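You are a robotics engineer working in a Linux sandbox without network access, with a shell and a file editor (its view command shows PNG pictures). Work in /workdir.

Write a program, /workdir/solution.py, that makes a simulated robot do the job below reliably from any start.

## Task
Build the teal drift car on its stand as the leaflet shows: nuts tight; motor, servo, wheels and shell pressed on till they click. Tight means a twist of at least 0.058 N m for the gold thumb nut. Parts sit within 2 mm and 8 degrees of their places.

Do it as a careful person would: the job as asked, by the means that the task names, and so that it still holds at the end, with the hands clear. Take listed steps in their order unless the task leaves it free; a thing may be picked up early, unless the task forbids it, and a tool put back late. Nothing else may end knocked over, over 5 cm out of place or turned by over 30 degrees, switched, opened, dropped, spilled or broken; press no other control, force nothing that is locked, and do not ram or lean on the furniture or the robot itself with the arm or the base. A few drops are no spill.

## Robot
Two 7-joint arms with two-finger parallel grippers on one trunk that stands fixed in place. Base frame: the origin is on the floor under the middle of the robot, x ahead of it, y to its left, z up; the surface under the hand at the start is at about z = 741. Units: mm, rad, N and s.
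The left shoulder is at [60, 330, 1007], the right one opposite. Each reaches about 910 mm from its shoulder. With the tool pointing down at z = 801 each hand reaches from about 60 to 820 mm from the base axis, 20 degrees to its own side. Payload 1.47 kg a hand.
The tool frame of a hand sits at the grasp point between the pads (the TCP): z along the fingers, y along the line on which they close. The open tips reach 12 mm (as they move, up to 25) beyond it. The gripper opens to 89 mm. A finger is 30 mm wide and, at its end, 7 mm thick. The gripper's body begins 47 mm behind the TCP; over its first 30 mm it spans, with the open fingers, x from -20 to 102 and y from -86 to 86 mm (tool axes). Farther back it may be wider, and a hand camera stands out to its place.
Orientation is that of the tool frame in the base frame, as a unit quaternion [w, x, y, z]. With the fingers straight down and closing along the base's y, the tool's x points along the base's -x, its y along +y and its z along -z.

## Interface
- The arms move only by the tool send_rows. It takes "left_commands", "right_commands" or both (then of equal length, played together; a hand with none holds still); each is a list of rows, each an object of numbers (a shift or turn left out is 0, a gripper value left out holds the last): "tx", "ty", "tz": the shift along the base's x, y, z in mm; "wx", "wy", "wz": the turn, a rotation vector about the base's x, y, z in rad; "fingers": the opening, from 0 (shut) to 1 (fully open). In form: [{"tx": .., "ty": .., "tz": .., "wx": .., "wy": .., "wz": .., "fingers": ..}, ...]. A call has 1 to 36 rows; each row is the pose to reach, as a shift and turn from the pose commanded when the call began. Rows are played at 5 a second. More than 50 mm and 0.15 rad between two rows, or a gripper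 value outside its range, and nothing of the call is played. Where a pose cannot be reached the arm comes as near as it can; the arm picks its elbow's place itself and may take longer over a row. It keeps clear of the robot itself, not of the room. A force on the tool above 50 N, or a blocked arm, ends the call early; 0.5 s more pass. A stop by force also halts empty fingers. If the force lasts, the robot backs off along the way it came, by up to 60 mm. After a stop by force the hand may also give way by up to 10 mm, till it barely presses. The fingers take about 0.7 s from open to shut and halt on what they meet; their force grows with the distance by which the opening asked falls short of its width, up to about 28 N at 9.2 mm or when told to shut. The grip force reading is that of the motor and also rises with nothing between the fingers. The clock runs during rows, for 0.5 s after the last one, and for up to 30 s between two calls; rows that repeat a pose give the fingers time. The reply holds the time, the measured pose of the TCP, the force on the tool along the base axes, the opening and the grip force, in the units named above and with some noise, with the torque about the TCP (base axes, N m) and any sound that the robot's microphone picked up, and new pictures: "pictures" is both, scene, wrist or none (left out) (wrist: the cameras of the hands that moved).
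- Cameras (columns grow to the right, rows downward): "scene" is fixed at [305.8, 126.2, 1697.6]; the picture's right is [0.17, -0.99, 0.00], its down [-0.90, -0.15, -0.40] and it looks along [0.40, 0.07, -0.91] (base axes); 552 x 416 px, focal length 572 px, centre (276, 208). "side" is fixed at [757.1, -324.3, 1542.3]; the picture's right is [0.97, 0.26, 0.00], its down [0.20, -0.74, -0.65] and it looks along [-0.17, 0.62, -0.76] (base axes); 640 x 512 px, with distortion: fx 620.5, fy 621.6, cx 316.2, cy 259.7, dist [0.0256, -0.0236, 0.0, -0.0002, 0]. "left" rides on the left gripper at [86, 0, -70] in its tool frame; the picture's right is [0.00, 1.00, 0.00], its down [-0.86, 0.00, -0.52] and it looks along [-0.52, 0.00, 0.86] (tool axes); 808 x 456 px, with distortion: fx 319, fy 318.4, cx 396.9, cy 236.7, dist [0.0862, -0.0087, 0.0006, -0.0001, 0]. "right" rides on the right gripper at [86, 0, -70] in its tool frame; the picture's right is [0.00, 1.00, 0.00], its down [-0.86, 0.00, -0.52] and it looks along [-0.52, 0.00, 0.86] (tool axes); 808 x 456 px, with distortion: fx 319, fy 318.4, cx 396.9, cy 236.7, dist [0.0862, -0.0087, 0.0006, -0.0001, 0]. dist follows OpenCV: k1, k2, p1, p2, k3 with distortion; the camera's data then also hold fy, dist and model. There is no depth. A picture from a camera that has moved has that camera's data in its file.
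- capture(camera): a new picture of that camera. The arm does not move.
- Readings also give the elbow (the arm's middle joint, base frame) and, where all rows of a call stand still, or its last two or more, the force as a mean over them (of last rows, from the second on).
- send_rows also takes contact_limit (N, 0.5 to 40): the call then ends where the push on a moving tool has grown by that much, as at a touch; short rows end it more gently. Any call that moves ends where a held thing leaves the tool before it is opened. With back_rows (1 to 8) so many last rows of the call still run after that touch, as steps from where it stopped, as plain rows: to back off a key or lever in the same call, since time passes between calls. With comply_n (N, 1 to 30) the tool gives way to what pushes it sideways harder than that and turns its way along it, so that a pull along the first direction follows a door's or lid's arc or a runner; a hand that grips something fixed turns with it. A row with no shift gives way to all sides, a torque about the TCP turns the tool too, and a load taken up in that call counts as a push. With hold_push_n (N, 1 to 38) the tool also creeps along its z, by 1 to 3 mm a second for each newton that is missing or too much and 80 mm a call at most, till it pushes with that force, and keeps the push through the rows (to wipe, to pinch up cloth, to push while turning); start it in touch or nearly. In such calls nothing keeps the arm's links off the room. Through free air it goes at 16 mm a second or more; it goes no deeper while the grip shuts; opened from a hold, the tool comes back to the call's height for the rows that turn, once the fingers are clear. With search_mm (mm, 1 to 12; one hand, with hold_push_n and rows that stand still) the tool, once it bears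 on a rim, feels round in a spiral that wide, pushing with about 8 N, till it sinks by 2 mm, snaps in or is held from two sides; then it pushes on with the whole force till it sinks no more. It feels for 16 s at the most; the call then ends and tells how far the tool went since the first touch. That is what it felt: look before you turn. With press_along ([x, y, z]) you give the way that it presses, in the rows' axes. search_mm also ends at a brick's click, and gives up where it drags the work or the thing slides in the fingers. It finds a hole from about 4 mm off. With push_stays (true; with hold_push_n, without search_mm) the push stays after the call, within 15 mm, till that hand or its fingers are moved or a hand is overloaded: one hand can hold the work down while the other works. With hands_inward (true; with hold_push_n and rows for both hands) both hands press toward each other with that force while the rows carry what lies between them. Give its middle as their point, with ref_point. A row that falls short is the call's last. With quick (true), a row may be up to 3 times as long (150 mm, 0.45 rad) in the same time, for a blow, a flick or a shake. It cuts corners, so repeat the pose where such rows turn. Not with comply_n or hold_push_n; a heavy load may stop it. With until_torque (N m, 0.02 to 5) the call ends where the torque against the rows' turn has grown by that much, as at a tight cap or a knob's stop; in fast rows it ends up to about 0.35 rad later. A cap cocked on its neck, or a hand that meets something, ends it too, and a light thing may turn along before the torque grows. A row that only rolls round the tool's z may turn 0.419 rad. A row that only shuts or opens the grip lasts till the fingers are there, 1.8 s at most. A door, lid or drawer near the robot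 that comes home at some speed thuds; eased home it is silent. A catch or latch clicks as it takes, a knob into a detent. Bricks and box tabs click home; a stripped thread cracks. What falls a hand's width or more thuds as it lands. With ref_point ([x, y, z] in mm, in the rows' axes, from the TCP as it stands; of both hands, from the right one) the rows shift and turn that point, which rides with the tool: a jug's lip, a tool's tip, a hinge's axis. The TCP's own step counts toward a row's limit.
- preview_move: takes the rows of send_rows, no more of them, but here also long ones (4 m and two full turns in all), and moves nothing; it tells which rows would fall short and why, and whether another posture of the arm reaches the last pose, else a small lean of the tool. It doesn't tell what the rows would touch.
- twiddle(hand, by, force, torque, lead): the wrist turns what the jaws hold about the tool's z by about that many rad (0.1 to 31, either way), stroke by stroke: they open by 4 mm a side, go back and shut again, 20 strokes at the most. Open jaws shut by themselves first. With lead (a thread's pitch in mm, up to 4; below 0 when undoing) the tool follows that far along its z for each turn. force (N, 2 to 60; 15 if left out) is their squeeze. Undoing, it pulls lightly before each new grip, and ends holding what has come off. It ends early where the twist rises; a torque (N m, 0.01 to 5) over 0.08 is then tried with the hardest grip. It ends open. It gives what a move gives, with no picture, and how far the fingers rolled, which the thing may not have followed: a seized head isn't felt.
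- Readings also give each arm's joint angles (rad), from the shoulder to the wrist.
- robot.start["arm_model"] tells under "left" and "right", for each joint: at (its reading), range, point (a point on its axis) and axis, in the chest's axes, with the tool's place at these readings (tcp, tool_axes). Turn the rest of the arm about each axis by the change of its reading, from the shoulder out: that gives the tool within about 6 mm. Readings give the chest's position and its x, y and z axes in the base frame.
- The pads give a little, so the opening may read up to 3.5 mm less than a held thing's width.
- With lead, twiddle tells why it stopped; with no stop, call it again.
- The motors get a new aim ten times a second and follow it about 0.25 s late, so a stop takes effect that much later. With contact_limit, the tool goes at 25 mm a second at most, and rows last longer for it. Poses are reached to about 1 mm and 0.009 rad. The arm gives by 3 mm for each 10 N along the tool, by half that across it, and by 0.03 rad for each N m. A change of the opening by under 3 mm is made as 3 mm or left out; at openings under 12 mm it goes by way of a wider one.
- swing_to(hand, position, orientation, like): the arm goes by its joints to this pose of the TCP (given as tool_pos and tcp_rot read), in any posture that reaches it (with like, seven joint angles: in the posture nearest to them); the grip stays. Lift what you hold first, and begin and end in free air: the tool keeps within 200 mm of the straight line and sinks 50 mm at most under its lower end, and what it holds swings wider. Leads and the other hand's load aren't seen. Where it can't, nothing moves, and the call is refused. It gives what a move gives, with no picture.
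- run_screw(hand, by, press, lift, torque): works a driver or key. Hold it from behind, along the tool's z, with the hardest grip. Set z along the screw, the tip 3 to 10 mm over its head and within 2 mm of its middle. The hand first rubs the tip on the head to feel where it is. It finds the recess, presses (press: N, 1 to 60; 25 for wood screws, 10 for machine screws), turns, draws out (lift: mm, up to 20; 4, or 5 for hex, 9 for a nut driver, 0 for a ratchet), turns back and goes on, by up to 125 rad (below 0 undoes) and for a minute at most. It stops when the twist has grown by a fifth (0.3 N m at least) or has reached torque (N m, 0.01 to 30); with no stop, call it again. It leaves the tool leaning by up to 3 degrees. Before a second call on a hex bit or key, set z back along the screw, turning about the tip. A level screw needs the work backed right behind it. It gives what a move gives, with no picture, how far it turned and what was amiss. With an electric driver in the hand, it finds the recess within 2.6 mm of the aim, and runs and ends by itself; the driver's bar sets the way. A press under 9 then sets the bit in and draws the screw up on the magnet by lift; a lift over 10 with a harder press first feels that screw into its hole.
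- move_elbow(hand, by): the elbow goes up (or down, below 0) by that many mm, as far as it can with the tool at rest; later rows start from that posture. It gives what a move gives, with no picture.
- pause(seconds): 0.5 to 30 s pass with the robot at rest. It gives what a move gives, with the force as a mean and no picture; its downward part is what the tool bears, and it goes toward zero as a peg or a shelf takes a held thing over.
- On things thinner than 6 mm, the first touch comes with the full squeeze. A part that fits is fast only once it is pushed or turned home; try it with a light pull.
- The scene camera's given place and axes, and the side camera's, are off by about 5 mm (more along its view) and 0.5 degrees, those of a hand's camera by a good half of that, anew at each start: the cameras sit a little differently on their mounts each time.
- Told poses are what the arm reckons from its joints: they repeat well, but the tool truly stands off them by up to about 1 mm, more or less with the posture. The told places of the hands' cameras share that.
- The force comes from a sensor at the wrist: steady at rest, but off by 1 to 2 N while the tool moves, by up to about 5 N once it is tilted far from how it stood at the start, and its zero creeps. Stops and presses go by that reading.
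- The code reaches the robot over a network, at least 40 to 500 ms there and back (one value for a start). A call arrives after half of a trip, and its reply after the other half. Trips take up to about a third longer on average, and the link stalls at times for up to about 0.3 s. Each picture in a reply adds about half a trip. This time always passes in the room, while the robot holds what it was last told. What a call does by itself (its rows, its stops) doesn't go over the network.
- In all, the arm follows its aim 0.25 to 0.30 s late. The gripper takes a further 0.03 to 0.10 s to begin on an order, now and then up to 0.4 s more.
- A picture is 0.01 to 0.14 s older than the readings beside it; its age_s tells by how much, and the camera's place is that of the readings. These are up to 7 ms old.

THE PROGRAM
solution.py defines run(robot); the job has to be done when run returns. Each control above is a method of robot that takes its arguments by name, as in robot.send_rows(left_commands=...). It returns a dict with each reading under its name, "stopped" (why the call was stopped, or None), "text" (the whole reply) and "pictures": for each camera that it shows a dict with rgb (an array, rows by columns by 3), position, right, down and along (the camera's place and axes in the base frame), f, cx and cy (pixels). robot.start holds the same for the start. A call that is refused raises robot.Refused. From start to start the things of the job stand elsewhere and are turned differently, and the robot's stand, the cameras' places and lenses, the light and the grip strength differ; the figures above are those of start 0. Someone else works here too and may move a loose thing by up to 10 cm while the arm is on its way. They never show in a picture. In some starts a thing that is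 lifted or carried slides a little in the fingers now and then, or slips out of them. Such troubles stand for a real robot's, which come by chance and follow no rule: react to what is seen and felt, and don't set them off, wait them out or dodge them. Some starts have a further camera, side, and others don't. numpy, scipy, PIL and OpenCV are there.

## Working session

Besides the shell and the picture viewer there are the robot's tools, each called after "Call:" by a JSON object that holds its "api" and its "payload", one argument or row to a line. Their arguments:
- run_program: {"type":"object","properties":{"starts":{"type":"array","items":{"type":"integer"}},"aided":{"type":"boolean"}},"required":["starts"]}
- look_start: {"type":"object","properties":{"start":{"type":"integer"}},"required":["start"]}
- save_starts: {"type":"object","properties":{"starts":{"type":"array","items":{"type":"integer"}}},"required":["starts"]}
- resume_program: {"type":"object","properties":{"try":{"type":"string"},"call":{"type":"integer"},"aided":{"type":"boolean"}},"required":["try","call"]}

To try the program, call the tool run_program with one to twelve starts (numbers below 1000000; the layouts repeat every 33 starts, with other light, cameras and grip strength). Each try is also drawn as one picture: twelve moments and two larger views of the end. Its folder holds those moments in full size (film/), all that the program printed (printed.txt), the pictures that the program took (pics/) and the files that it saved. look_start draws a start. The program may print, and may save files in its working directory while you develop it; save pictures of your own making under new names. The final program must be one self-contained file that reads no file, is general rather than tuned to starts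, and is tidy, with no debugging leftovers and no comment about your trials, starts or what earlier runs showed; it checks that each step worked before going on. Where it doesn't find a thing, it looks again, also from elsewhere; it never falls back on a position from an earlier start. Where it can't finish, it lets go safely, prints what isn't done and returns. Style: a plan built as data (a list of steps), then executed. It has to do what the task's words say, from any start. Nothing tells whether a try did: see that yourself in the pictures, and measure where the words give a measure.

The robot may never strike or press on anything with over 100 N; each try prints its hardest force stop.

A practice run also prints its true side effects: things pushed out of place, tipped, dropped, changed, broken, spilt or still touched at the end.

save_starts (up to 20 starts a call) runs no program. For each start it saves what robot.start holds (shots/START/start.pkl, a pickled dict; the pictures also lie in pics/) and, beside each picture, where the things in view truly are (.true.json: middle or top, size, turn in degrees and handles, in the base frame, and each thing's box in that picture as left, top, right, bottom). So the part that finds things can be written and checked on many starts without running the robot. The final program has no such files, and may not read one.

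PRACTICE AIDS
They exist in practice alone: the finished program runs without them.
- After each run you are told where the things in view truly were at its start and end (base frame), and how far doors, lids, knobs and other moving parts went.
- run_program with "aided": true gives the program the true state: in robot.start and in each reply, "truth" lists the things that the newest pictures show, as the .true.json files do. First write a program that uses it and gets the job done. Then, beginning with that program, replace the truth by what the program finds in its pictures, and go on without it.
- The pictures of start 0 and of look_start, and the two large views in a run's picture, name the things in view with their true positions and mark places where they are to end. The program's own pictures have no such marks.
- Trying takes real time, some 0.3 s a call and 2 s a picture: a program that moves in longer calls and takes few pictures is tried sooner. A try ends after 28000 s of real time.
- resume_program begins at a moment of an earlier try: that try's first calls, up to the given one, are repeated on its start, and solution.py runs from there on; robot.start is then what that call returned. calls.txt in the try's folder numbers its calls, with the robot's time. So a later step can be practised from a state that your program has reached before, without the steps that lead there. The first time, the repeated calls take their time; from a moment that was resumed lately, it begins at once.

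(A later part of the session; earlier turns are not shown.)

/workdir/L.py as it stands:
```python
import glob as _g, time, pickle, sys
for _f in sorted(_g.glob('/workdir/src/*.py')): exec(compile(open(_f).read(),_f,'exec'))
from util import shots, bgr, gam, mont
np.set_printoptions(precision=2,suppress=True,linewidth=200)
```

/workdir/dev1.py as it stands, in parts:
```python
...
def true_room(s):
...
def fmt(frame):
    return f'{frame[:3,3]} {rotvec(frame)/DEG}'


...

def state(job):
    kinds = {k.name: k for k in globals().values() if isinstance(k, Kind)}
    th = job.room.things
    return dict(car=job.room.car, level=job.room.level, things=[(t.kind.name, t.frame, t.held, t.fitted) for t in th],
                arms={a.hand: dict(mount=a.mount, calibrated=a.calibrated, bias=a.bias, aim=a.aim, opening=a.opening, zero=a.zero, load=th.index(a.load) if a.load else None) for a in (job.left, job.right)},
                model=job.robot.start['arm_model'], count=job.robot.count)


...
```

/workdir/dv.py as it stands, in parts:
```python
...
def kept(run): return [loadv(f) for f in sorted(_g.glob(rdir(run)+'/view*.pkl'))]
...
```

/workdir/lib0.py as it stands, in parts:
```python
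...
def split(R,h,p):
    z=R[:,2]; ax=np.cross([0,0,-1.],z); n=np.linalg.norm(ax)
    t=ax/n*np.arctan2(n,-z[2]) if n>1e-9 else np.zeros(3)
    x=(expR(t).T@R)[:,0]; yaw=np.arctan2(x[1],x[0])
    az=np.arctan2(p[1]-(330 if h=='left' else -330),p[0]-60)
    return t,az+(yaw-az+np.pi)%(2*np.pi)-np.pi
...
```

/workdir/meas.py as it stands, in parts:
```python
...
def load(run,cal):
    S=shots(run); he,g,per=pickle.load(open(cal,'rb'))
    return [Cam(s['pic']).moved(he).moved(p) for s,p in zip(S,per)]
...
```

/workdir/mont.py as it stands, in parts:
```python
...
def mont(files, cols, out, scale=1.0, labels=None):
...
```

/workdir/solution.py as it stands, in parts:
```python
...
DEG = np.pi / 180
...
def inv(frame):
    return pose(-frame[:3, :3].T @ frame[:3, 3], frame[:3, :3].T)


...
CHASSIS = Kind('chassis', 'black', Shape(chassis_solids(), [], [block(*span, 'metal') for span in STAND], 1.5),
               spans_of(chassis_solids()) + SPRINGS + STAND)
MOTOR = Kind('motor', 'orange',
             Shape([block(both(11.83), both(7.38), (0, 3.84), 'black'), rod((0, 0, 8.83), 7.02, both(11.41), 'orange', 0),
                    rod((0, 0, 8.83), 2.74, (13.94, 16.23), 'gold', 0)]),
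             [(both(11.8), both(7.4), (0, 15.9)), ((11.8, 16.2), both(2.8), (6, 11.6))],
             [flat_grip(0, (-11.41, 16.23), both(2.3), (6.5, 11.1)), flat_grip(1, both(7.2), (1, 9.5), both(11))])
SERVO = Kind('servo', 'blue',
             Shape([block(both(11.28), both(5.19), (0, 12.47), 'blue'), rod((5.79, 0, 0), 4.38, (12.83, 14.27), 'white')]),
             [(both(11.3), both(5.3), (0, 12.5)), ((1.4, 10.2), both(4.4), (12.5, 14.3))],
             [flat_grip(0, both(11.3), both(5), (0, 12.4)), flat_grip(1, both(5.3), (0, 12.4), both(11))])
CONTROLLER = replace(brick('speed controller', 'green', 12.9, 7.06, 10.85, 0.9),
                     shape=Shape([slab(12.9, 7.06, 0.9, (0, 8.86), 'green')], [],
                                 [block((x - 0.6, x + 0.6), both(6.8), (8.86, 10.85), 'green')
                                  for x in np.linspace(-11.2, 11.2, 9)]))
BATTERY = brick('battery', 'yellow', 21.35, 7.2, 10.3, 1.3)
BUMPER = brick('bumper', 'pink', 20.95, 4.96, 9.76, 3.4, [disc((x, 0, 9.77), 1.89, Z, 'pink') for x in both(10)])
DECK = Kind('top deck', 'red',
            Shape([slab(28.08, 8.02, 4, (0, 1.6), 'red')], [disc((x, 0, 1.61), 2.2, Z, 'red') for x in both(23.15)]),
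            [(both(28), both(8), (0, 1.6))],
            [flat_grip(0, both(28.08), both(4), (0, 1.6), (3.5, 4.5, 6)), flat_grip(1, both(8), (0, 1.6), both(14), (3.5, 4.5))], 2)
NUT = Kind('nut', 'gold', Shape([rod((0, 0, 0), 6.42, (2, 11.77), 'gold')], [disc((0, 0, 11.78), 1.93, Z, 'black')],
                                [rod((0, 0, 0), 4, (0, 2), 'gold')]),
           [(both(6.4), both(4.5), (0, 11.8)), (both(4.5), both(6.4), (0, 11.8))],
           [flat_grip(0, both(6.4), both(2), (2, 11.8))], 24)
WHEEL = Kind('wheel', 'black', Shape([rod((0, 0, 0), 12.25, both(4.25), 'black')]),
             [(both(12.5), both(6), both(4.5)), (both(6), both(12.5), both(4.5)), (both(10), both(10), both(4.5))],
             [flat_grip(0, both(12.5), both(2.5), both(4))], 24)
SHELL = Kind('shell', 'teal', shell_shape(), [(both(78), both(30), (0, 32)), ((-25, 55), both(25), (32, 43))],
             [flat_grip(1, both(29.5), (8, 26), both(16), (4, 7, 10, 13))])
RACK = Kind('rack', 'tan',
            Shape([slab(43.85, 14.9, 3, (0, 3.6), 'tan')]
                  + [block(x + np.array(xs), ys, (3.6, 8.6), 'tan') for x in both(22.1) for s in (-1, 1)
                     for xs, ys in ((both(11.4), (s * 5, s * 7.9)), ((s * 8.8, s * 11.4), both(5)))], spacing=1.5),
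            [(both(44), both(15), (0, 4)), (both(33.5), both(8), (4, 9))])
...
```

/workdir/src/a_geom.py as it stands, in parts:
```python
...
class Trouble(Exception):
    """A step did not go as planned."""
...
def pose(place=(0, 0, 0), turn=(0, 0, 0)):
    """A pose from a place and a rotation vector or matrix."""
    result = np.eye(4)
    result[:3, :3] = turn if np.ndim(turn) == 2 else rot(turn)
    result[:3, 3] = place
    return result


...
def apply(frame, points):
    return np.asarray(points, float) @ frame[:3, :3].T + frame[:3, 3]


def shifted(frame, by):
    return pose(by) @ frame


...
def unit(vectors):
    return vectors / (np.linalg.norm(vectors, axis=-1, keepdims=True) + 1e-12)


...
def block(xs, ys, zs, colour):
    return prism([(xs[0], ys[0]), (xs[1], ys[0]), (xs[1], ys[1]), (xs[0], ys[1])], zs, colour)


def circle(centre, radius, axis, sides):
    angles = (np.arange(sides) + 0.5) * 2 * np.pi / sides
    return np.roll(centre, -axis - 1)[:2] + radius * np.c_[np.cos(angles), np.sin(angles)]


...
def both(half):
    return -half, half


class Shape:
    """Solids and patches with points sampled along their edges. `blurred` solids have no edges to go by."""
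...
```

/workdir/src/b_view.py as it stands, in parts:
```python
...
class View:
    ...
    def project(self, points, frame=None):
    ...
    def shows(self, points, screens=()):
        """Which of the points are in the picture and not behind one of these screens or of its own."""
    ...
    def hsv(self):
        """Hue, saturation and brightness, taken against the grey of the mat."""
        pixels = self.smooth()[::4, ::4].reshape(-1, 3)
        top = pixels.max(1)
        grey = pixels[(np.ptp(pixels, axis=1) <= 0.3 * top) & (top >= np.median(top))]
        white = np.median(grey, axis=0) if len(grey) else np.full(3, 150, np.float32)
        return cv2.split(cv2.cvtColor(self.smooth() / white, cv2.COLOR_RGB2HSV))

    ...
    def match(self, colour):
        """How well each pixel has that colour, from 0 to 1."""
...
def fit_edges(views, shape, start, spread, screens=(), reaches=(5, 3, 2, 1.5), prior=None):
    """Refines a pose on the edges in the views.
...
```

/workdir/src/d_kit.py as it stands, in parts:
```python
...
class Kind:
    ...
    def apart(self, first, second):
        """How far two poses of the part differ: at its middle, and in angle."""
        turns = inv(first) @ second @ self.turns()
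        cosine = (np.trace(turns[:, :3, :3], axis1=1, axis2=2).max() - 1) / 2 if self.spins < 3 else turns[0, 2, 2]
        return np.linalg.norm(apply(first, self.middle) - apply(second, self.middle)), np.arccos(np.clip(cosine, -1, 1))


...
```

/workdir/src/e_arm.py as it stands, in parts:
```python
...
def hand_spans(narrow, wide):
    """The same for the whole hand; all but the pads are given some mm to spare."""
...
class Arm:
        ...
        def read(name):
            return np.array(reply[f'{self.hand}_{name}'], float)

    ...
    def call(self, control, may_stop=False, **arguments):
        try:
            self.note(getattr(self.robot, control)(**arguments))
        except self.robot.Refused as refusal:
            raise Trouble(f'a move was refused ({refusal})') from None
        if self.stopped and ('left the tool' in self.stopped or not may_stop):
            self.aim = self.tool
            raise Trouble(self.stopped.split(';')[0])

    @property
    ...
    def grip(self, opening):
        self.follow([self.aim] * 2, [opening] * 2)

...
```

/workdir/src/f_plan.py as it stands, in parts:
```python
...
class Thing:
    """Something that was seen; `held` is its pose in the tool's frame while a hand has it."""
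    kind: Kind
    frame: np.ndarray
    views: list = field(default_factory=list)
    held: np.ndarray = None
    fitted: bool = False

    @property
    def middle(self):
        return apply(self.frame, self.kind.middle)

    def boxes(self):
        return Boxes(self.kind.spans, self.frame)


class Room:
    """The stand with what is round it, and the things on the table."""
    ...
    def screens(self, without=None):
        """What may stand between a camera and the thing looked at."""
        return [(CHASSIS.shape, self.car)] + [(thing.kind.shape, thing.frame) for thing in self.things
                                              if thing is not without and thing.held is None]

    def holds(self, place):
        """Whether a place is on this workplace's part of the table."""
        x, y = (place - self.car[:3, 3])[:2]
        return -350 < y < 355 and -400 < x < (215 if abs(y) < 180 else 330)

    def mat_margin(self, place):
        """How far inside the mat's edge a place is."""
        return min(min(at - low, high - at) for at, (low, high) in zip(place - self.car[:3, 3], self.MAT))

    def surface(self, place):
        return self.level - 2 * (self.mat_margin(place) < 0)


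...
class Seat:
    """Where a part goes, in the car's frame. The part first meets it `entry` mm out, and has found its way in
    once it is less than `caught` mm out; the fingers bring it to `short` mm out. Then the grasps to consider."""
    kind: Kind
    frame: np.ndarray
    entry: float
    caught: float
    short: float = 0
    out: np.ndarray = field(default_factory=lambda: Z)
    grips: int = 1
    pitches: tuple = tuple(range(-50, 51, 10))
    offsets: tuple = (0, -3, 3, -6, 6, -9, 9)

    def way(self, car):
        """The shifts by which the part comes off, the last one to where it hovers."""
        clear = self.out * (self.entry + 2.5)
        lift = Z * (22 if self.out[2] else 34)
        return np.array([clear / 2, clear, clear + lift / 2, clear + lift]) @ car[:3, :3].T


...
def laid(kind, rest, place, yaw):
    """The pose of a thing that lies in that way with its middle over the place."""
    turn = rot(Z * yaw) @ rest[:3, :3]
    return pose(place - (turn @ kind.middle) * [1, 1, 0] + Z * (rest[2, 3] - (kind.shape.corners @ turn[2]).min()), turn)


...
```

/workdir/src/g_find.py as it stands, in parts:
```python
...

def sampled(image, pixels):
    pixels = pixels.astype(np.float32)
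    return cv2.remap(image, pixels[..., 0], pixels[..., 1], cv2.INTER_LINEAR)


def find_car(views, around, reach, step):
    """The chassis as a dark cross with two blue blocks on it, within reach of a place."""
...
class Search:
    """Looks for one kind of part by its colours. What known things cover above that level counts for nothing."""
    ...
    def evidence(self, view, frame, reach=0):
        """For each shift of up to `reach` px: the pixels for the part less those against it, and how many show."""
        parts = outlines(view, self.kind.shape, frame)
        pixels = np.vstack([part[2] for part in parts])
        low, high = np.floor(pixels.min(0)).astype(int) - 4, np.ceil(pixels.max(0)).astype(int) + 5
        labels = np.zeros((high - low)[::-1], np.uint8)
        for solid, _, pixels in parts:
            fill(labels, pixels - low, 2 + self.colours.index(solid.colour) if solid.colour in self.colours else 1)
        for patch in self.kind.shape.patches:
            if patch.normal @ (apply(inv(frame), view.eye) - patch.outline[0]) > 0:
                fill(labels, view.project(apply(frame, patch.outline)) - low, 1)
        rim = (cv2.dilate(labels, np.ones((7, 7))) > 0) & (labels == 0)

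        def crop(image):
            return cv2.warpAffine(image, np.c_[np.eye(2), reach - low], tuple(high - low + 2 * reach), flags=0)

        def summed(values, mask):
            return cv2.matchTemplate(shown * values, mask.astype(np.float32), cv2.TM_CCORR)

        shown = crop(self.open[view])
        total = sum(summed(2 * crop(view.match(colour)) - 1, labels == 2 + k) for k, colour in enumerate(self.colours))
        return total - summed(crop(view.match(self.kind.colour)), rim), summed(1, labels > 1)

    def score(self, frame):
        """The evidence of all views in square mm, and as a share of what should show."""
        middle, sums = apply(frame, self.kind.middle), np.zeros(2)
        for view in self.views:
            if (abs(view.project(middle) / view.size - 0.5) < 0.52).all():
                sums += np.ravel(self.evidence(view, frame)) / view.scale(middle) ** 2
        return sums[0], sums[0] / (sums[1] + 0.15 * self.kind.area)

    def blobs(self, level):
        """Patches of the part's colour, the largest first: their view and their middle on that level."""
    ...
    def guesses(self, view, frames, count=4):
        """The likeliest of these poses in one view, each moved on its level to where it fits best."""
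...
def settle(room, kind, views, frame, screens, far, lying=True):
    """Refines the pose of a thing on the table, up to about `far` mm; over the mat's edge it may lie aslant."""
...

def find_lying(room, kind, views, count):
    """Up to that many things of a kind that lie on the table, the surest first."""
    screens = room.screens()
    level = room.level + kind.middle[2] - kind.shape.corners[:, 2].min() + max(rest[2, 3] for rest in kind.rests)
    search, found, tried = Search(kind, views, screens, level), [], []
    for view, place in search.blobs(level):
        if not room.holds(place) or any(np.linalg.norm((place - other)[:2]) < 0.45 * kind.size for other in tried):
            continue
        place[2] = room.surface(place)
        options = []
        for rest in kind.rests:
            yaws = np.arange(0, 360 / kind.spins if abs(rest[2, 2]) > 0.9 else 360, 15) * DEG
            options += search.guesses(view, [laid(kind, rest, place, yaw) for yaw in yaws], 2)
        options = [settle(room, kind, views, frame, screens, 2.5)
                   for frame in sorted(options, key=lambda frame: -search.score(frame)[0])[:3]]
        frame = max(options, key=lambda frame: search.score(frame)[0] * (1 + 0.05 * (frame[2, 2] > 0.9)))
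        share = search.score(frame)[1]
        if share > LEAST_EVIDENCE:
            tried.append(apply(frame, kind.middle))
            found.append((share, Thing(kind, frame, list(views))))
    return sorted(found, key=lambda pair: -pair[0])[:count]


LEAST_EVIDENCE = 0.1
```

```bash
cd /workdir && python3 - <<'EOF'
import re
def sub(path, old, new, count=1):
    s=open(path).read()
    assert s.count(old)>=1, (path, old)
    open(path,'w').write(s.replace(old,new,count))

# ---- arm: notice a lost load
sub('src/e_arm.py', """        if self.stopped and ('left the tool' in self.stopped or not may_stop):
            self.aim = self.tool
            raise Trouble(self.stopped.split(';')[0])
""", """        if self.load and ('left the tool' in (self.stopped or '') or self.width < self.load.grip.width - 7):
            self.aim, self.load.held, self.load = self.tool, None, None
            raise Trouble('the part slipped out of the fingers')
        if self.stopped and not may_stop:
            self.aim = self.tool
            raise Trouble(self.stopped.split(';')[0])
""")
sub('src/f_plan.py', '''    """Something that was seen; `held` is its pose in the tool's frame while a hand has it."""
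    kind: Kind
    frame: np.ndarray
    views: list = field(default_factory=list)
    held: np.ndarray = None
    fitted: bool = False
''', '''    """Something that was seen, and what it rests in. While a hand has it by a grip, `held` is its pose in the
    tool's frame; once it is on the car, `seat` tells where."""
    kind: Kind
    frame: np.ndarray
    views: list = field(default_factory=list)
    support: 'Thing' = None
    grip: Grip = None
    held: np.ndarray = None
    seat: 'Seat' = None
''')
sub('src/f_plan.py', '''    offsets: tuple = (0, -3, 3, -6, 6, -9, 9)
''','''    offsets: tuple = (0, -3, 3, -6, 6, -9, 9)
    push: float = 5
''')
sub('src/f_plan.py', '''once it is less than `caught` mm out; the fingers bring it to `short` mm out. Then the grasps to consider."""''',
 '''once it is less than `caught` mm out; the fingers bring it to `short` mm out. Then the grasps to consider,
    and the force to feel the way in with."""''')
sub('src/g_find.py', '''def find_lying(room, kind, views, count):
    """Up to that many things of a kind that lie on the table, the surest first."""''', '''def find_lying(room, kind, views, count, rests):
    """Up to that many things of a kind that lie on the table in one of these ways, the surest first."""''')
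sub('src/g_find.py', "max(rest[2, 3] for rest in kind.rests)", "max(rest[2, 3] for rest in rests)")
sub('src/g_find.py', "        for rest in kind.rests:\n", "        for rest in rests:\n")
sub('src/g_find.py', """        options = [settle(room, kind, views, frame, screens, 2.5)
                   for frame in sorted(options, key=lambda frame: -search.score(frame)[0])[:3]]
""", """        scored = sorted(((*search.score(frame), frame) for frame in options), key=lambda option: -option[0])
        if scored[0][1] < 0:
            continue
        options = [settle(room, kind, views, frame, screens, 2.5) for _, _, frame in scored[:3]]
""")
sub('src/g_find.py', "    return sorted(found, key=lambda pair: -pair[0])[:count]\n\n\nLEAST_EVIDENCE = 0.1\n", "    return [thing for _, thing in sorted(found, key=lambda pair: -pair[0])[:count]]\n")
sub('src/g_find.py', "def sampled(", "LEAST_EVIDENCE = 0.1\n\n\ndef sampled(")
EOF
cat >> src/g_find.py <<'EOF'


def evidence(kind, views, frame, screens=()):
    """The share of a part's colours that shows where it would be in that pose."""
    return Search(kind, views, list(screens), apply(frame, kind.middle)[2]).score(frame)[1]


def spokes_shown(view, frame):
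    """How bright the face of a wheel is that a view shows, and which face that is along the wheel's axis."""
    look = unit(apply(inv(frame), view.eye))[2]
    face = np.vstack([np.c_[circle(0 * Z, radius, 2, 24), np.full(24, 4.25 * np.sign(look))] for radius in (2, 4, 6, 8)])
    points = apply(frame, face)
    if abs(look) < 0.2 or not view.shows(points).all():
        return None
    return sampled(view.hsv()[2], view.project(points)[None]).mean(), look


def spokes_side(views, frame):
    """Above zero where the white spokes of a wheel are on the side that its z points to."""
    faces = [face for face in (spokes_shown(view, frame) for view in views) if face]
    return sum(np.clip(brightness - 0.31, -0.12, 0.12) * look for brightness, look in faces)


def find_in_rack(room, rack, views):
    """The wheels that stand in a rack."""
    frames = [rack.frame @ pose((x, 0, 16.45), X * np.pi / 2) for x in both(22.1)]
    frames = [frame for frame in frames if evidence(WHEEL, views, frame, room.screens(rack)) > -0.4]
    sides = np.array([spokes_side(views, frame) for frame in frames])
    return [Thing(WHEEL, frame @ (UPRIGHT if side + 0.3 * sides.sum() > 0 else OVER), list(views), rack)
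            for frame, side in zip(frames, sides)]
EOF
cat > ft.py <<'EOF'
exec(open('dv.py').read()); exec(open('dev1.py').read())
def survey_of(d):
    V=[v for v in kept(d) if v.tag=='survey'][:6]
    fingers=Shape([block(*span,'black') for span in hand_spans(88.8,88.8)[:10]],spacing=50)
    for v in V: v.screens=[(fingers,v.tool)]
    room=Room(V[0].car); level=V[0].level
    car=shifted(room.car,Z*(level-room.level))
    car,_=find_car(V,car[:3,3],30,1)
    room.car,sh=fit_edges(V[-2:],CHASSIS.shape,car,(1,1,1,.5,.5,1),reaches=(4,3,2,1.5,1.2)); room.level=level
    return V,room,sh
if __name__=='__main__':
  for d in sys.argv[1:]:
    s=int(d.split('start')[-1]); V,room,sh=survey_of(d); tr=true_room(s)
    print(d,room.car[:3,3],f'{sh:.2f}',tr.car[:2,3])
    for kind,n in ((SHELL,1),(DECK,1),(RACK,2),(BATTERY,1),(BUMPER,1),(CONTROLLER,1),(SERVO,1),(MOTOR,1),(NUT,2)):
        t0=time.time(); F=find_lying(room,kind,V,9,[r for r in kind.rests if r[2,2]>.9]); out=[]
        for k,th in enumerate(F):
            sc=evidence(kind,V,th.frame,room.screens())
            e=min((kind.apart(th.frame,t.frame) for t in tr.things if t.kind is kind),default=(-1,0))
            out.append(f'{sc:.2f}:{e[0]:.1f}/{e[1]/DEG:.0f}'+('!!' if k<n and (e[0]>2.5 or e[1]>.1) else ''))
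        room.things+=F[:n]
        print(f'{kind.name[:4]}[{time.time()-t0:.1f}s]',*out,'MISSING'*(len(F)<n),end='| ')
    print()
    for rack in [t for t in room.things if t.kind is RACK]:
        for w in find_in_rack(room,rack,V):
            e=min((WHEEL.apart(w.frame,t.frame) for t in tr.things if t.kind is WHEEL))
            print(f'   wheel ev {evidence(WHEEL,V,w.frame,room.screens(rack)):.2f} (empty {evidence(WHEEL,V,rack.frame@pose((0,0,16.45),X*np.pi/2),room.screens(rack)):.2f}) side {spokes_side(V,w.frame):.2f} err {e[0]:.1f}/{e[1]/DEG:.0f}',end='')
    print()
EOF
python3 - <<'EOF'
s=open('/workdir/dev1.py').read()
s=s[:s.index('def state(job)')]
open('/workdir/dev1.py','w').write(s)
EOF
(python3 ft.py runs/017_start{0,2,3,4,5} > v/a.txt 2>&1 & python3 ft.py runs/017_start{6,7,8,9,10} > v/b.txt 2>&1; wait); cat v/a.txt v/b.txt
```

```text
runs/017_start0 [655.7  174.7  796.86] 0.77 [656. 175.]
shel[1.3s] 0.65:0.3/1 0.11:528.7/150 | top [0.5s] 0.83:0.9/0 | rack[1.2s] 0.45:0.2/1 0.35:0.5/0 | batt[0.4s] 0.69:0.5/1 | bump[0.4s] 0.90:0.7/0 | spee[0.3s] 0.82:0.7/0 | serv[0.3s] 0.59:0.4/1 | moto[0.5s] 0.36:0.5/1 | nut[0.4s] 0.55:0.8/0 0.29:0.5/0 | 
   wheel ev 0.48 (empty -0.78) side 0.08 err 0.5/1   wheel ev 0.42 (empty -0.78) side 0.08 err 0.5/1   wheel ev 0.64 (empty -0.81) side 0.08 err 0.5/0   wheel ev 0.68 (empty -0.81) side 0.24 err 0.5/0
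runs/017_start2 [655.36 175.73 796.97] 0.75 [655. 175.]
shel[0.6s] 0.65:0.6/1 | top [0.4s] 0.81:0.8/1 | rack[0.9s] 0.45:0.8/0 0.44:1.4/1 | batt[0.3s] 0.65:0.7/1 | bump[0.2s] 0.78:0.7/1 | spee[0.2s] 0.70:0.2/2 | serv[0.3s] 0.73:0.4/0 | moto[0.4s] 0.46:0.7/0 | nut[0.2s] 0.52:1.1/0 0.12:0.6/0 | 
   wheel ev 0.59 (empty -0.80) side 0.17 err 1.2/0   wheel ev 0.58 (empty -0.80) side 0.18 err 1.1/0   wheel ev 0.62 (empty -0.74) side 0.08 err 1.5/1   wheel ev 0.61 (empty -0.74) side 0.08 err 1.4/1
runs/017_start3 [655.44 125.06 797.5 ] 0.78 [655. 125.]
shel[0.7s] 0.62:0.8/1 0.16:575.2/36 | top [0.3s] 0.79:0.7/0 | rack[1.0s] 0.41:0.5/0 0.27:0.6/1 | batt[0.2s] 0.66:0.9/0 | bump[0.2s] 0.78:0.3/0 | spee[0.1s] 0.79:0.6/0 | serv[0.2s] 0.70:0.6/0 | moto[0.2s] 0.47:0.8/0 | nut[0.5s] 0.64:0.7/0 0.64:0.6/0 0.64:0.6/0 | 
   wheel ev 0.61 (empty -0.89) side 0.09 err 0.9/0   wheel ev 0.59 (empty -0.89) side 0.12 err 1.0/0   wheel ev 0.58 (empty -0.81) side 0.24 err 0.8/1   wheel ev 0.51 (empty -0.81) side -0.01 err 1.2/1
runs/017_start4 [655.68 125.67 796.88] 0.81 [655. 125.]
shel[0.6s] 0.51:1.0/1 | top [0.4s] 0.84:0.2/0 | rack[1.3s] 0.42:0.6/1 0.33:0.5/0 | batt[0.3s] 0.66:1.2/0 | bump[0.3s] 0.86:0.5/0 | spee[0.2s] 0.81:1.3/0 | serv[0.2s] 0.71:1.2/0 | moto[0.5s] 0.39:1.1/0 | nut[0.5s] 0.58:0.7/0 0.55:0.7/0 0.54:0.7/0 | 
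   wheel ev 0.56 (empty -0.62) side 0.00 err 0.9/1   wheel ev 0.65 (empty -0.62) side 0.15 err 0.9/1   wheel ev 0.68 (empty -0.79) side 0.08 err 0.6/0   wheel ev 0.72 (empty -0.79) side 0.24 err 0.6/0
runs/017_start5 [705.14 174.9  797.28] 0.80 [706. 175.]
shel[0.7s] 0.66:0.6/0 0.17:529.8/7 | top [0.3s] 0.79:0.9/0 | rack[1.0s] 0.32:0.6/0 0.28:1.2/0 | batt[0.2s] 0.64:0.8/0 | bump[0.2s] 0.87:0.7/0 | spee[0.2s] 0.76:0.8/0 | serv[0.3s] 0.72:0.5/1 | moto[0.4s] 0.48:0.4/0 | nut[0.4s] 0.64:0.7/0 0.56:0.6/0 | 
   wheel ev 0.55 (empty -0.76) side 0.10 err 1.0/0   wheel ev 0.61 (empty -0.76) side 0.26 err 0.9/0   wheel ev 0.70 (empty -0.76) side 0.20 err 1.5/0   wheel ev 0.68 (empty -0.76) side 0.19 err 1.1/0
runs/017_start6 [655.56 124.03 796.27] 0.79 [655. 125.]
shel[0.6s] 0.55:2.9/1!! | top [0.6s] 0.80:2.2/1 | rack[1.1s] 0.36:1.5/0 0.35:1.2/0 | batt[0.3s] 0.66:1.3/0 | bump[0.2s] 0.83:1.0/1 | spee[0.2s] 0.74:1.3/0 | serv[0.3s] 0.66:2.1/0 | moto[0.3s] 0.36:3.1/180!! | nut[0.3s] 0.61:2.1/0 0.58:1.2/0 | 
   wheel ev 0.63 (empty -0.83) side 0.16 err 1.3/0   wheel ev 0.58 (empty -0.83) side 0.25 err 1.4/0   wheel ev 0.72 (empty -0.80) side 0.22 err 1.0/0   wheel ev 0.70 (empty -0.80) side 0.21 err 0.7/0
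runs/017_start7 [654.87 124.36 797.39] 0.77 [655. 125.]
shel[0.5s] 0.71:1.4/0 | top [0.4s] 0.84:1.5/0 | rack[0.8s] 0.37:1.1/0 0.34:1.7/0 | batt[0.3s] 0.59:1.3/1 | bump[0.2s] 0.78:0.9/0 | spee[0.2s] 0.80:1.0/0 | serv[0.2s] 0.24:0.7/180!! | moto[0.4s] 0.37:0.9/1 | nut[0.3s] 0.47:1.3/0 MISSING| 
   wheel ev 0.55 (empty -0.75) side 0.09 err 1.6/0   wheel ev 0.55 (empty -0.75) side 0.08 err 1.0/0   wheel ev 0.61 (empty -0.81) side 0.24 err 2.2/0   wheel ev 0.62 (empty -0.81) side 0.16 err 1.8/0
runs/017_start8 [655.29 124.36 797.03] 0.76 [656. 125.]
shel[1.2s] 0.68:1.2/1 | top [0.3s] 0.78:1.3/1 | rack[0.8s] 0.45:0.5/0 0.38:0.8/0 | batt[0.3s] 0.59:0.9/0 0.49:2.6/7 | bump[0.3s] 0.88:0.8/0 | spee[0.2s] 0.80:0.4/1 | serv[0.2s] 0.72:0.9/1 | moto[0.4s] 0.48:1.1/1 | nut[0.2s] 0.61:0.4/0 MISSING| 
   wheel ev 0.48 (empty -0.90) side 0.11 err 0.8/0   wheel ev 0.44 (empty -0.90) side 0.09 err 0.8/0   wheel ev 0.66 (empty -0.79) side 0.24 err 1.1/0   wheel ev 0.65 (empty -0.79) side 0.16 err 0.6/0
runs/017_start9 [655.64 125.05 796.91] 0.82 [655. 125.]
shel[0.5s] 0.72:1.5/0 | top [0.3s] 0.82:1.0/0 | rack[1.0s] 0.33:0.7/0 0.28:0.7/0 | batt[0.3s] 0.62:0.6/0 | bump[0.2s] 0.85:0.7/0 | spee[0.2s] 0.84:0.8/0 | serv[0.2s] 0.77:0.5/1 | moto[0.4s] 0.46:0.3/1 | nut[0.4s] 0.62:0.2/0 MISSING| 
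   wheel ev 0.54 (empty -0.77) side 0.08 err 1.0/0   wheel ev 0.63 (empty -0.77) side 0.23 err 0.7/0   wheel ev 0.64 (empty -0.78) side 0.15 err 0.9/180   wheel ev 0.68 (empty -0.78) side 0.13 err 0.5/180
runs/017_start10 [655.6  124.47 796.88] 0.73 [655. 125.]
shel[0.5s] 0.48:0.5/1 | top [0.3s] 0.80:1.5/0 | rack[0.9s] 0.39:0.6/1 0.31:1.2/0 | batt[0.2s] 0.62:0.8/0 | bump[0.2s] 0.85:0.6/0 | spee[0.2s] 0.80:0.7/0 | serv[0.2s] 0.70:1.1/1 | moto[0.3s] 0.37:0.5/0 | nut[0.5s] 0.64:0.4/0 0.63:0.4/0 0.55:0.6/0 | 
   wheel ev 0.69 (empty -0.64) side 0.15 err 0.7/1   wheel ev 0.64 (empty -0.64) side 0.00 err 0.4/1   wheel ev 0.63 (empty -0.80) side 0.23 err 1.5/0   wheel ev 0.62 (empty -0.80) side 0.16 err 1.3/0
```

```bash
cd /workdir && cat > t.py <<'EOF'
exec(open('ft.py').read().split("if __name__")[0])
ims=[];lab=[]
def crop(v,p,r=22,sc=4):
    px=v.project(p); x,y=np.round(px).astype(int)
    if not v.shows(p)[0]: return None
    im=cv2.getRectSubPix(np.ascontiguousarray(v.rgb[:,:,::-1]),(2*r,2*r),(float(px[0]),float(px[1])))
    m=cv2.getRectSubPix(v.match('gold'),(2*r,2*r),(float(px[0]),float(px[1])))
    return np.hstack([cv2.resize(gam(im,.7),None,fx=sc,fy=sc,interpolation=cv2.INTER_CUBIC),cv2.cvtColor(cv2.resize((m*255).astype(np.uint8),None,fx=sc,fy=sc,interpolation=0),cv2.COLOR_GRAY2BGR)])
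for s in (2,7,8,9):
    V,room,sh=survey_of(f'runs/017_start{s}'); tr=true_room(s)
    for t in tr.things:
        if t.kind is NUT and room.mat_margin(t.middle)<5:
            for k,v in enumerate(V):
                c=crop(v,t.middle,16)
                if c is not None: ims.append(c); lab.append(f'{s} v{k} {evidence(NUT,[v],t.frame):.2f}')
V,room,sh=survey_of(f'runs/017_start9'); tr=true_room(9)
for t in tr.things:
    if t.kind is WHEEL:
        print(fmt(t.frame), t.frame[:3,2])
        for k,v in enumerate(V):
            c=crop(v,t.middle,32,2)
            f=spokes_shown(v,t.frame)
            if c is not None and f: ims.append(c[:,:128]); lab.append(f'{f[0]:.2f} {f[1]:.1f}')
mont(ims,5,'v/m.png',labels=lab)
EOF
python3 t.py
```

```text
[626. 185. 758.] [-89.96  -3.14   3.14] [-0.07  1.    0.  ]
[670. 187. 758.] [-89.96  -3.14   3.14] [-0.07  1.    0.  ]
[547.  29. 758.] [  -9.65  122.59 -122.59] [ 0.16 -0.99  0.  ]
[590.  36. 758.] [  -9.65  122.59 -122.59] [ 0.16 -0.99  0.  ]
```

View /workdir/v/m.png

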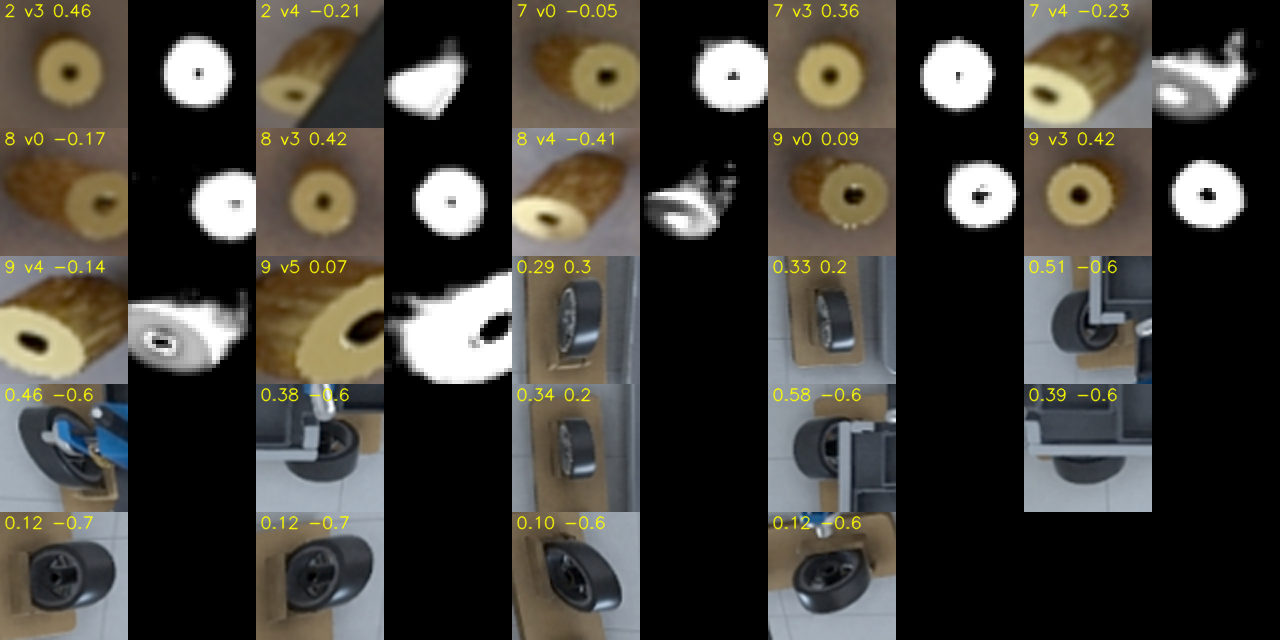

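```bash
cd /workdir && cat > ed.py <<'EOF'
def sub(path, old, new, count=1):
    path = path if '/' in path or path.endswith('.py') else __import__('glob').glob(f'/workdir/src/{path}_*.py')[0]
    s=open(path).read()
    assert s.count(old)>=1, (path, old)
    assert count!=1 or s.count(old)==1, ('ambiguous', path, old)
    open(path,'w').write(s.replace(old,new,count))
def cut(path, start, stop, new):
    path = path if '/' in path or path.endswith('.py') else __import__('glob').glob(f'/workdir/src/{path}_*.py')[0]
    s=open(path).read(); a=s.index(start); b=s.index(stop,a+1) if stop else len(s)
    open(path,'w').write(s[:a]+new+s[b:])
EOF
python3 - <<'EOF'
import sys; sys.path.insert(0,'/workdir')
from ed import *
sub('g', "summed(2 * crop(view.match(colour)) - 1, labels == 2 + k)", "summed(1.5 * crop(view.match(colour)) - 0.5, labels == 2 + k)")
sub('g', "LEAST_EVIDENCE = 0.1", "LEAST_EVIDENCE = 0.2")
cut('g', "def find_lying", None, '''def evidence(kind, views, frame, screens=()):
    """The share of a part's colours that shows where it would be in that pose."""
    return Search(kind, views, list(screens), apply(frame, kind.middle)[2]).score(frame)[1]


def spokes_side(views, frame, screens):
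    """Above zero where the white spokes of a wheel are on the side that its z points to; the other face is dark."""
    rings, total = np.vstack([circle(0 * Z, radius, 2, 24) for radius in (2, 4, 6, 8)]), 0
    for view in views:
        facing = unit(apply(inv(frame), view.eye))[2]
        points = apply(frame, np.c_[rings, np.full(len(rings), 4.25 * np.sign(facing))])
        if abs(facing) > 0.2 and view.shows(points, screens).all():
            total += facing * np.clip(sampled(view.hsv()[2], view.project(points)[None]).mean() - 0.31, -0.12, 0.12)
    return total


def find_in_rack(room, rack, views):
    """The wheels that stand in a rack."""
    screens = room.screens(rack)
    frames = [rack.frame @ pose((x, 0, 16.45), X * np.pi / 2) for x in both(22.1)]
    frames = [frame for frame in frames if evidence(WHEEL, views, frame, screens) > LEAST_EVIDENCE]
    sides = np.array([spokes_side(views, frame, screens) for frame in frames])
    return [Thing(WHEEL, frame @ (UPRIGHT if side + 0.3 * sides.sum() > 0 else OVER), list(views), rack)
            for frame, side in zip(frames, sides)]


def find_lying(room, kind, views, count, rests):
    """Up to that many things of a kind that lie on the table in one of these ways, the surest first."""
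    screens = room.screens()
    level = room.level + kind.middle[2] - kind.shape.corners[:, 2].min() + max(rest[2, 3] for rest in rests)
    search, found = Search(kind, views, screens, level), []

    def known(place, things):
        return any(np.linalg.norm((place - thing.middle)[:2]) < 0.5 * kind.size for thing in things)

    for view, place in search.blobs(level):
        if not room.holds(place) or known(place, [thing for share, thing in found if share > 0.35]):
            continue
        place[2] = room.surface(place)
        options = []
        for rest in rests:
            yaws = np.arange(0, 360 / kind.spins if abs(rest[2, 2]) > 0.9 else 360, 15) * DEG
            options += search.guesses(view, [laid(kind, rest, place, yaw) for yaw in yaws], 2)
        scored = sorted(((*search.score(frame), frame) for frame in options), key=lambda option: -option[0])
        if scored[0][1] > LEAST_EVIDENCE / 2:
            options = [settle(room, kind, views, frame, screens, 2.5) for _, _, frame in scored[:3]]
            frame = max(options, key=lambda frame: search.score(frame)[0] * (1 + 0.05 * (frame[2, 2] > 0.9)))
            found.append((search.score(frame)[1], Thing(kind, frame, list(views))))
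    chosen = []
    for share, thing in sorted(found, key=lambda pair: -pair[0]):
        if share > LEAST_EVIDENCE and not known(thing.middle, chosen):
            chosen.append(thing)
    return chosen[:count]
''')
sub('ft.py','spokes_side(V,w.frame)','spokes_side(V,w.frame,room.screens(rack))' if False else 'spokes_side(V,w.frame,room.screens(rack))')
EOF
(python3 ft.py runs/017_start{0,2,3,4,5} > v/a.txt 2>&1 & python3 ft.py runs/017_start{6,7,8,9,10} > v/b.txt 2>&1; wait); cat v/a.txt v/b.txt | sed 's/\[[0-9.]*s\]//g; s/(empty [-0-9.]*) //g'
```

```text
runs/017_start0 [655.7  174.7  796.86] 0.77 [656. 175.]
shel 0.72:0.3/1 0.25:518.2/162 | top  0.86:0.9/0 | rack 0.57:0.2/1 0.50:0.5/0 | batt 0.76:0.6/1 | bump 0.92:0.7/0 | spee 0.85:0.7/0 | serv 0.68:0.4/1 | moto 0.51:0.5/1 | nut 0.65:0.8/0 0.44:0.5/0 | 
   wheel ev 0.60 side 0.08 err 0.5/1   wheel ev 0.55 side 0.08 err 0.5/1   wheel ev 0.71 side 0.08 err 0.5/0   wheel ev 0.75 side 0.24 err 0.5/0
runs/017_start2 [655.36 175.73 796.97] 0.75 [655. 175.]
shel 0.72:0.6/1 | top  0.84:0.8/1 | rack 0.58:0.8/0 0.57:1.4/1 | batt 0.74:0.7/1 | bump 0.82:0.7/1 | spee 0.76:0.2/0 | serv 0.79:0.4/0 | moto 0.59:0.7/0 | nut 0.63:1.1/0 0.33:0.6/0 | 
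   wheel ev 0.68 side 0.17 err 1.2/0   wheel ev 0.67 side 0.18 err 1.1/0   wheel ev 0.70 side 0.08 err 1.5/1   wheel ev 0.68 side 0.08 err 1.4/1
runs/017_start3 [655.44 125.06 797.5 ] 0.78 [655. 125.]
shel 0.69:0.8/1 0.29:564.6/21 | top  0.82:0.7/0 | rack 0.55:0.5/0 0.44:0.6/1 | batt 0.74:0.9/0 | bump 0.82:0.3/0 | spee 0.82:0.6/0 | serv 0.76:0.6/0 | moto 0.59:0.8/0 | nut 0.73:0.7/0 0.72:0.6/0 | 
   wheel ev 0.69 side 0.09 err 0.9/0   wheel ev 0.68 side 0.12 err 1.0/0   wheel ev 0.68 side 0.24 err 0.8/1   wheel ev 0.62 side 0.09 err 1.2/1
runs/017_start4 [655.68 125.67 796.88] 0.81 [655. 125.]
shel 0.61:1.0/1 | top  0.87:0.2/0 | rack 0.56:0.6/1 0.49:0.5/0 | batt 0.73:1.2/0 | bump 0.89:0.5/0 | spee 0.85:1.3/0 | serv 0.76:1.2/0 | moto 0.54:1.1/0 | nut 0.68:0.7/0 0.65:0.7/0 | 
   wheel ev 0.65 side 0.00 err 0.9/1   wheel ev 0.72 side 0.15 err 0.9/1   wheel ev 0.75 side 0.08 err 0.6/0   wheel ev 0.78 side 0.24 err 0.6/0
runs/017_start5 [705.14 174.9  797.28] 0.80 [706. 175.]
shel 0.71:0.6/0 0.29:529.8/7 | top  0.83:0.9/0 | rack 0.48:0.6/0 0.46:1.2/0 | batt 0.72:0.8/0 | bump 0.89:0.7/0 | spee 0.81:0.8/0 | serv 0.78:0.5/1 | moto 0.60:0.4/0 | nut 0.70:0.7/0 0.67:0.6/0 | 
   wheel ev 0.65 side 0.10 err 1.0/0   wheel ev 0.70 side 0.26 err 0.9/0   wheel ev 0.76 side 0.20 err 1.5/0   wheel ev 0.75 side 0.19 err 1.1/0
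runs/017_start6 [655.56 124.03 796.27] 0.79 [655. 125.]
shel 0.63:2.9/1!! | top  0.84:2.2/1 | rack 0.51:1.5/0 0.51:1.2/0 | batt 0.74:1.3/0 | bump 0.86:1.0/1 | spee 0.80:1.3/0 | serv 0.73:2.1/0 | moto 0.51:3.1/180!! | nut 0.70:2.1/0 0.68:1.2/0 | 
   wheel ev 0.71 side 0.16 err 1.3/0   wheel ev 0.68 side 0.25 err 1.4/0   wheel ev 0.78 side 0.22 err 1.0/0   wheel ev 0.77 side 0.21 err 0.7/0
runs/017_start7 [654.87 124.36 797.39] 0.77 [655. 125.]
shel 0.75:1.4/0 | top  0.87:1.5/0 | rack 0.52:1.1/0 0.50:1.7/0 | batt 0.69:1.3/1 | bump 0.81:0.9/0 | spee 0.84:1.0/0 | serv 0.42:0.7/180!! | moto 0.52:0.9/1 | nut 0.59:1.3/0 0.30:1.3/0 | 
   wheel ev 0.65 side 0.09 err 1.6/0   wheel ev 0.64 side 0.08 err 1.0/0   wheel ev 0.70 side 0.24 err 2.2/0   wheel ev 0.71 side 0.16 err 1.8/0
runs/017_start8 [655.29 124.36 797.03] 0.76 [656. 125.]
shel 0.73:1.2/1 | top  0.82:1.3/1 | rack 0.58:0.5/0 0.53:0.8/0 | batt 0.68:0.9/0 | bump 0.90:0.8/0 | spee 0.84:0.4/1 | serv 0.78:0.9/1 | moto 0.60:1.1/1 | nut 0.70:0.4/0 MISSING| 
   wheel ev 0.59 side 0.11 err 0.8/0   wheel ev 0.56 side 0.09 err 0.8/0   wheel ev 0.73 side 0.24 err 1.1/0   wheel ev 0.73 side 0.16 err 0.7/0
runs/017_start9 [655.64 125.05 796.91] 0.82 [655. 125.]
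shel 0.76:1.5/0 | top  0.85:1.0/0 | rack 0.49:0.7/0 0.45:0.7/0 | batt 0.71:0.6/0 | bump 0.87:0.7/0 | spee 0.87:0.8/0 | serv 0.82:0.5/1 | moto 0.59:0.3/1 | nut 0.71:0.2/0 0.31:0.6/0 | 
   wheel ev 0.63 side 0.08 err 1.0/0   wheel ev 0.71 side 0.23 err 0.7/0   wheel ev 0.72 side 0.02 err 0.9/0   wheel ev 0.74 side 0.00 err 0.5/0
runs/017_start10 [655.6  124.47 796.88] 0.73 [655. 125.]
shel 0.58:0.5/1 | top  0.83:1.5/0 | rack 0.54:0.6/1 0.48:1.2/0 | batt 0.70:0.8/0 | bump 0.87:0.6/0 | spee 0.84:0.7/0 | serv 0.77:1.1/1 | moto 0.51:0.5/0 | nut 0.72:0.4/0 0.66:0.6/0 | 
   wheel ev 0.75 side 0.15 err 0.7/1   wheel ev 0.70 side 0.00 err 0.4/1   wheel ev 0.71 side 0.23 err 1.5/0   wheel ev 0.70 side 0.16 err 1.3/0
```

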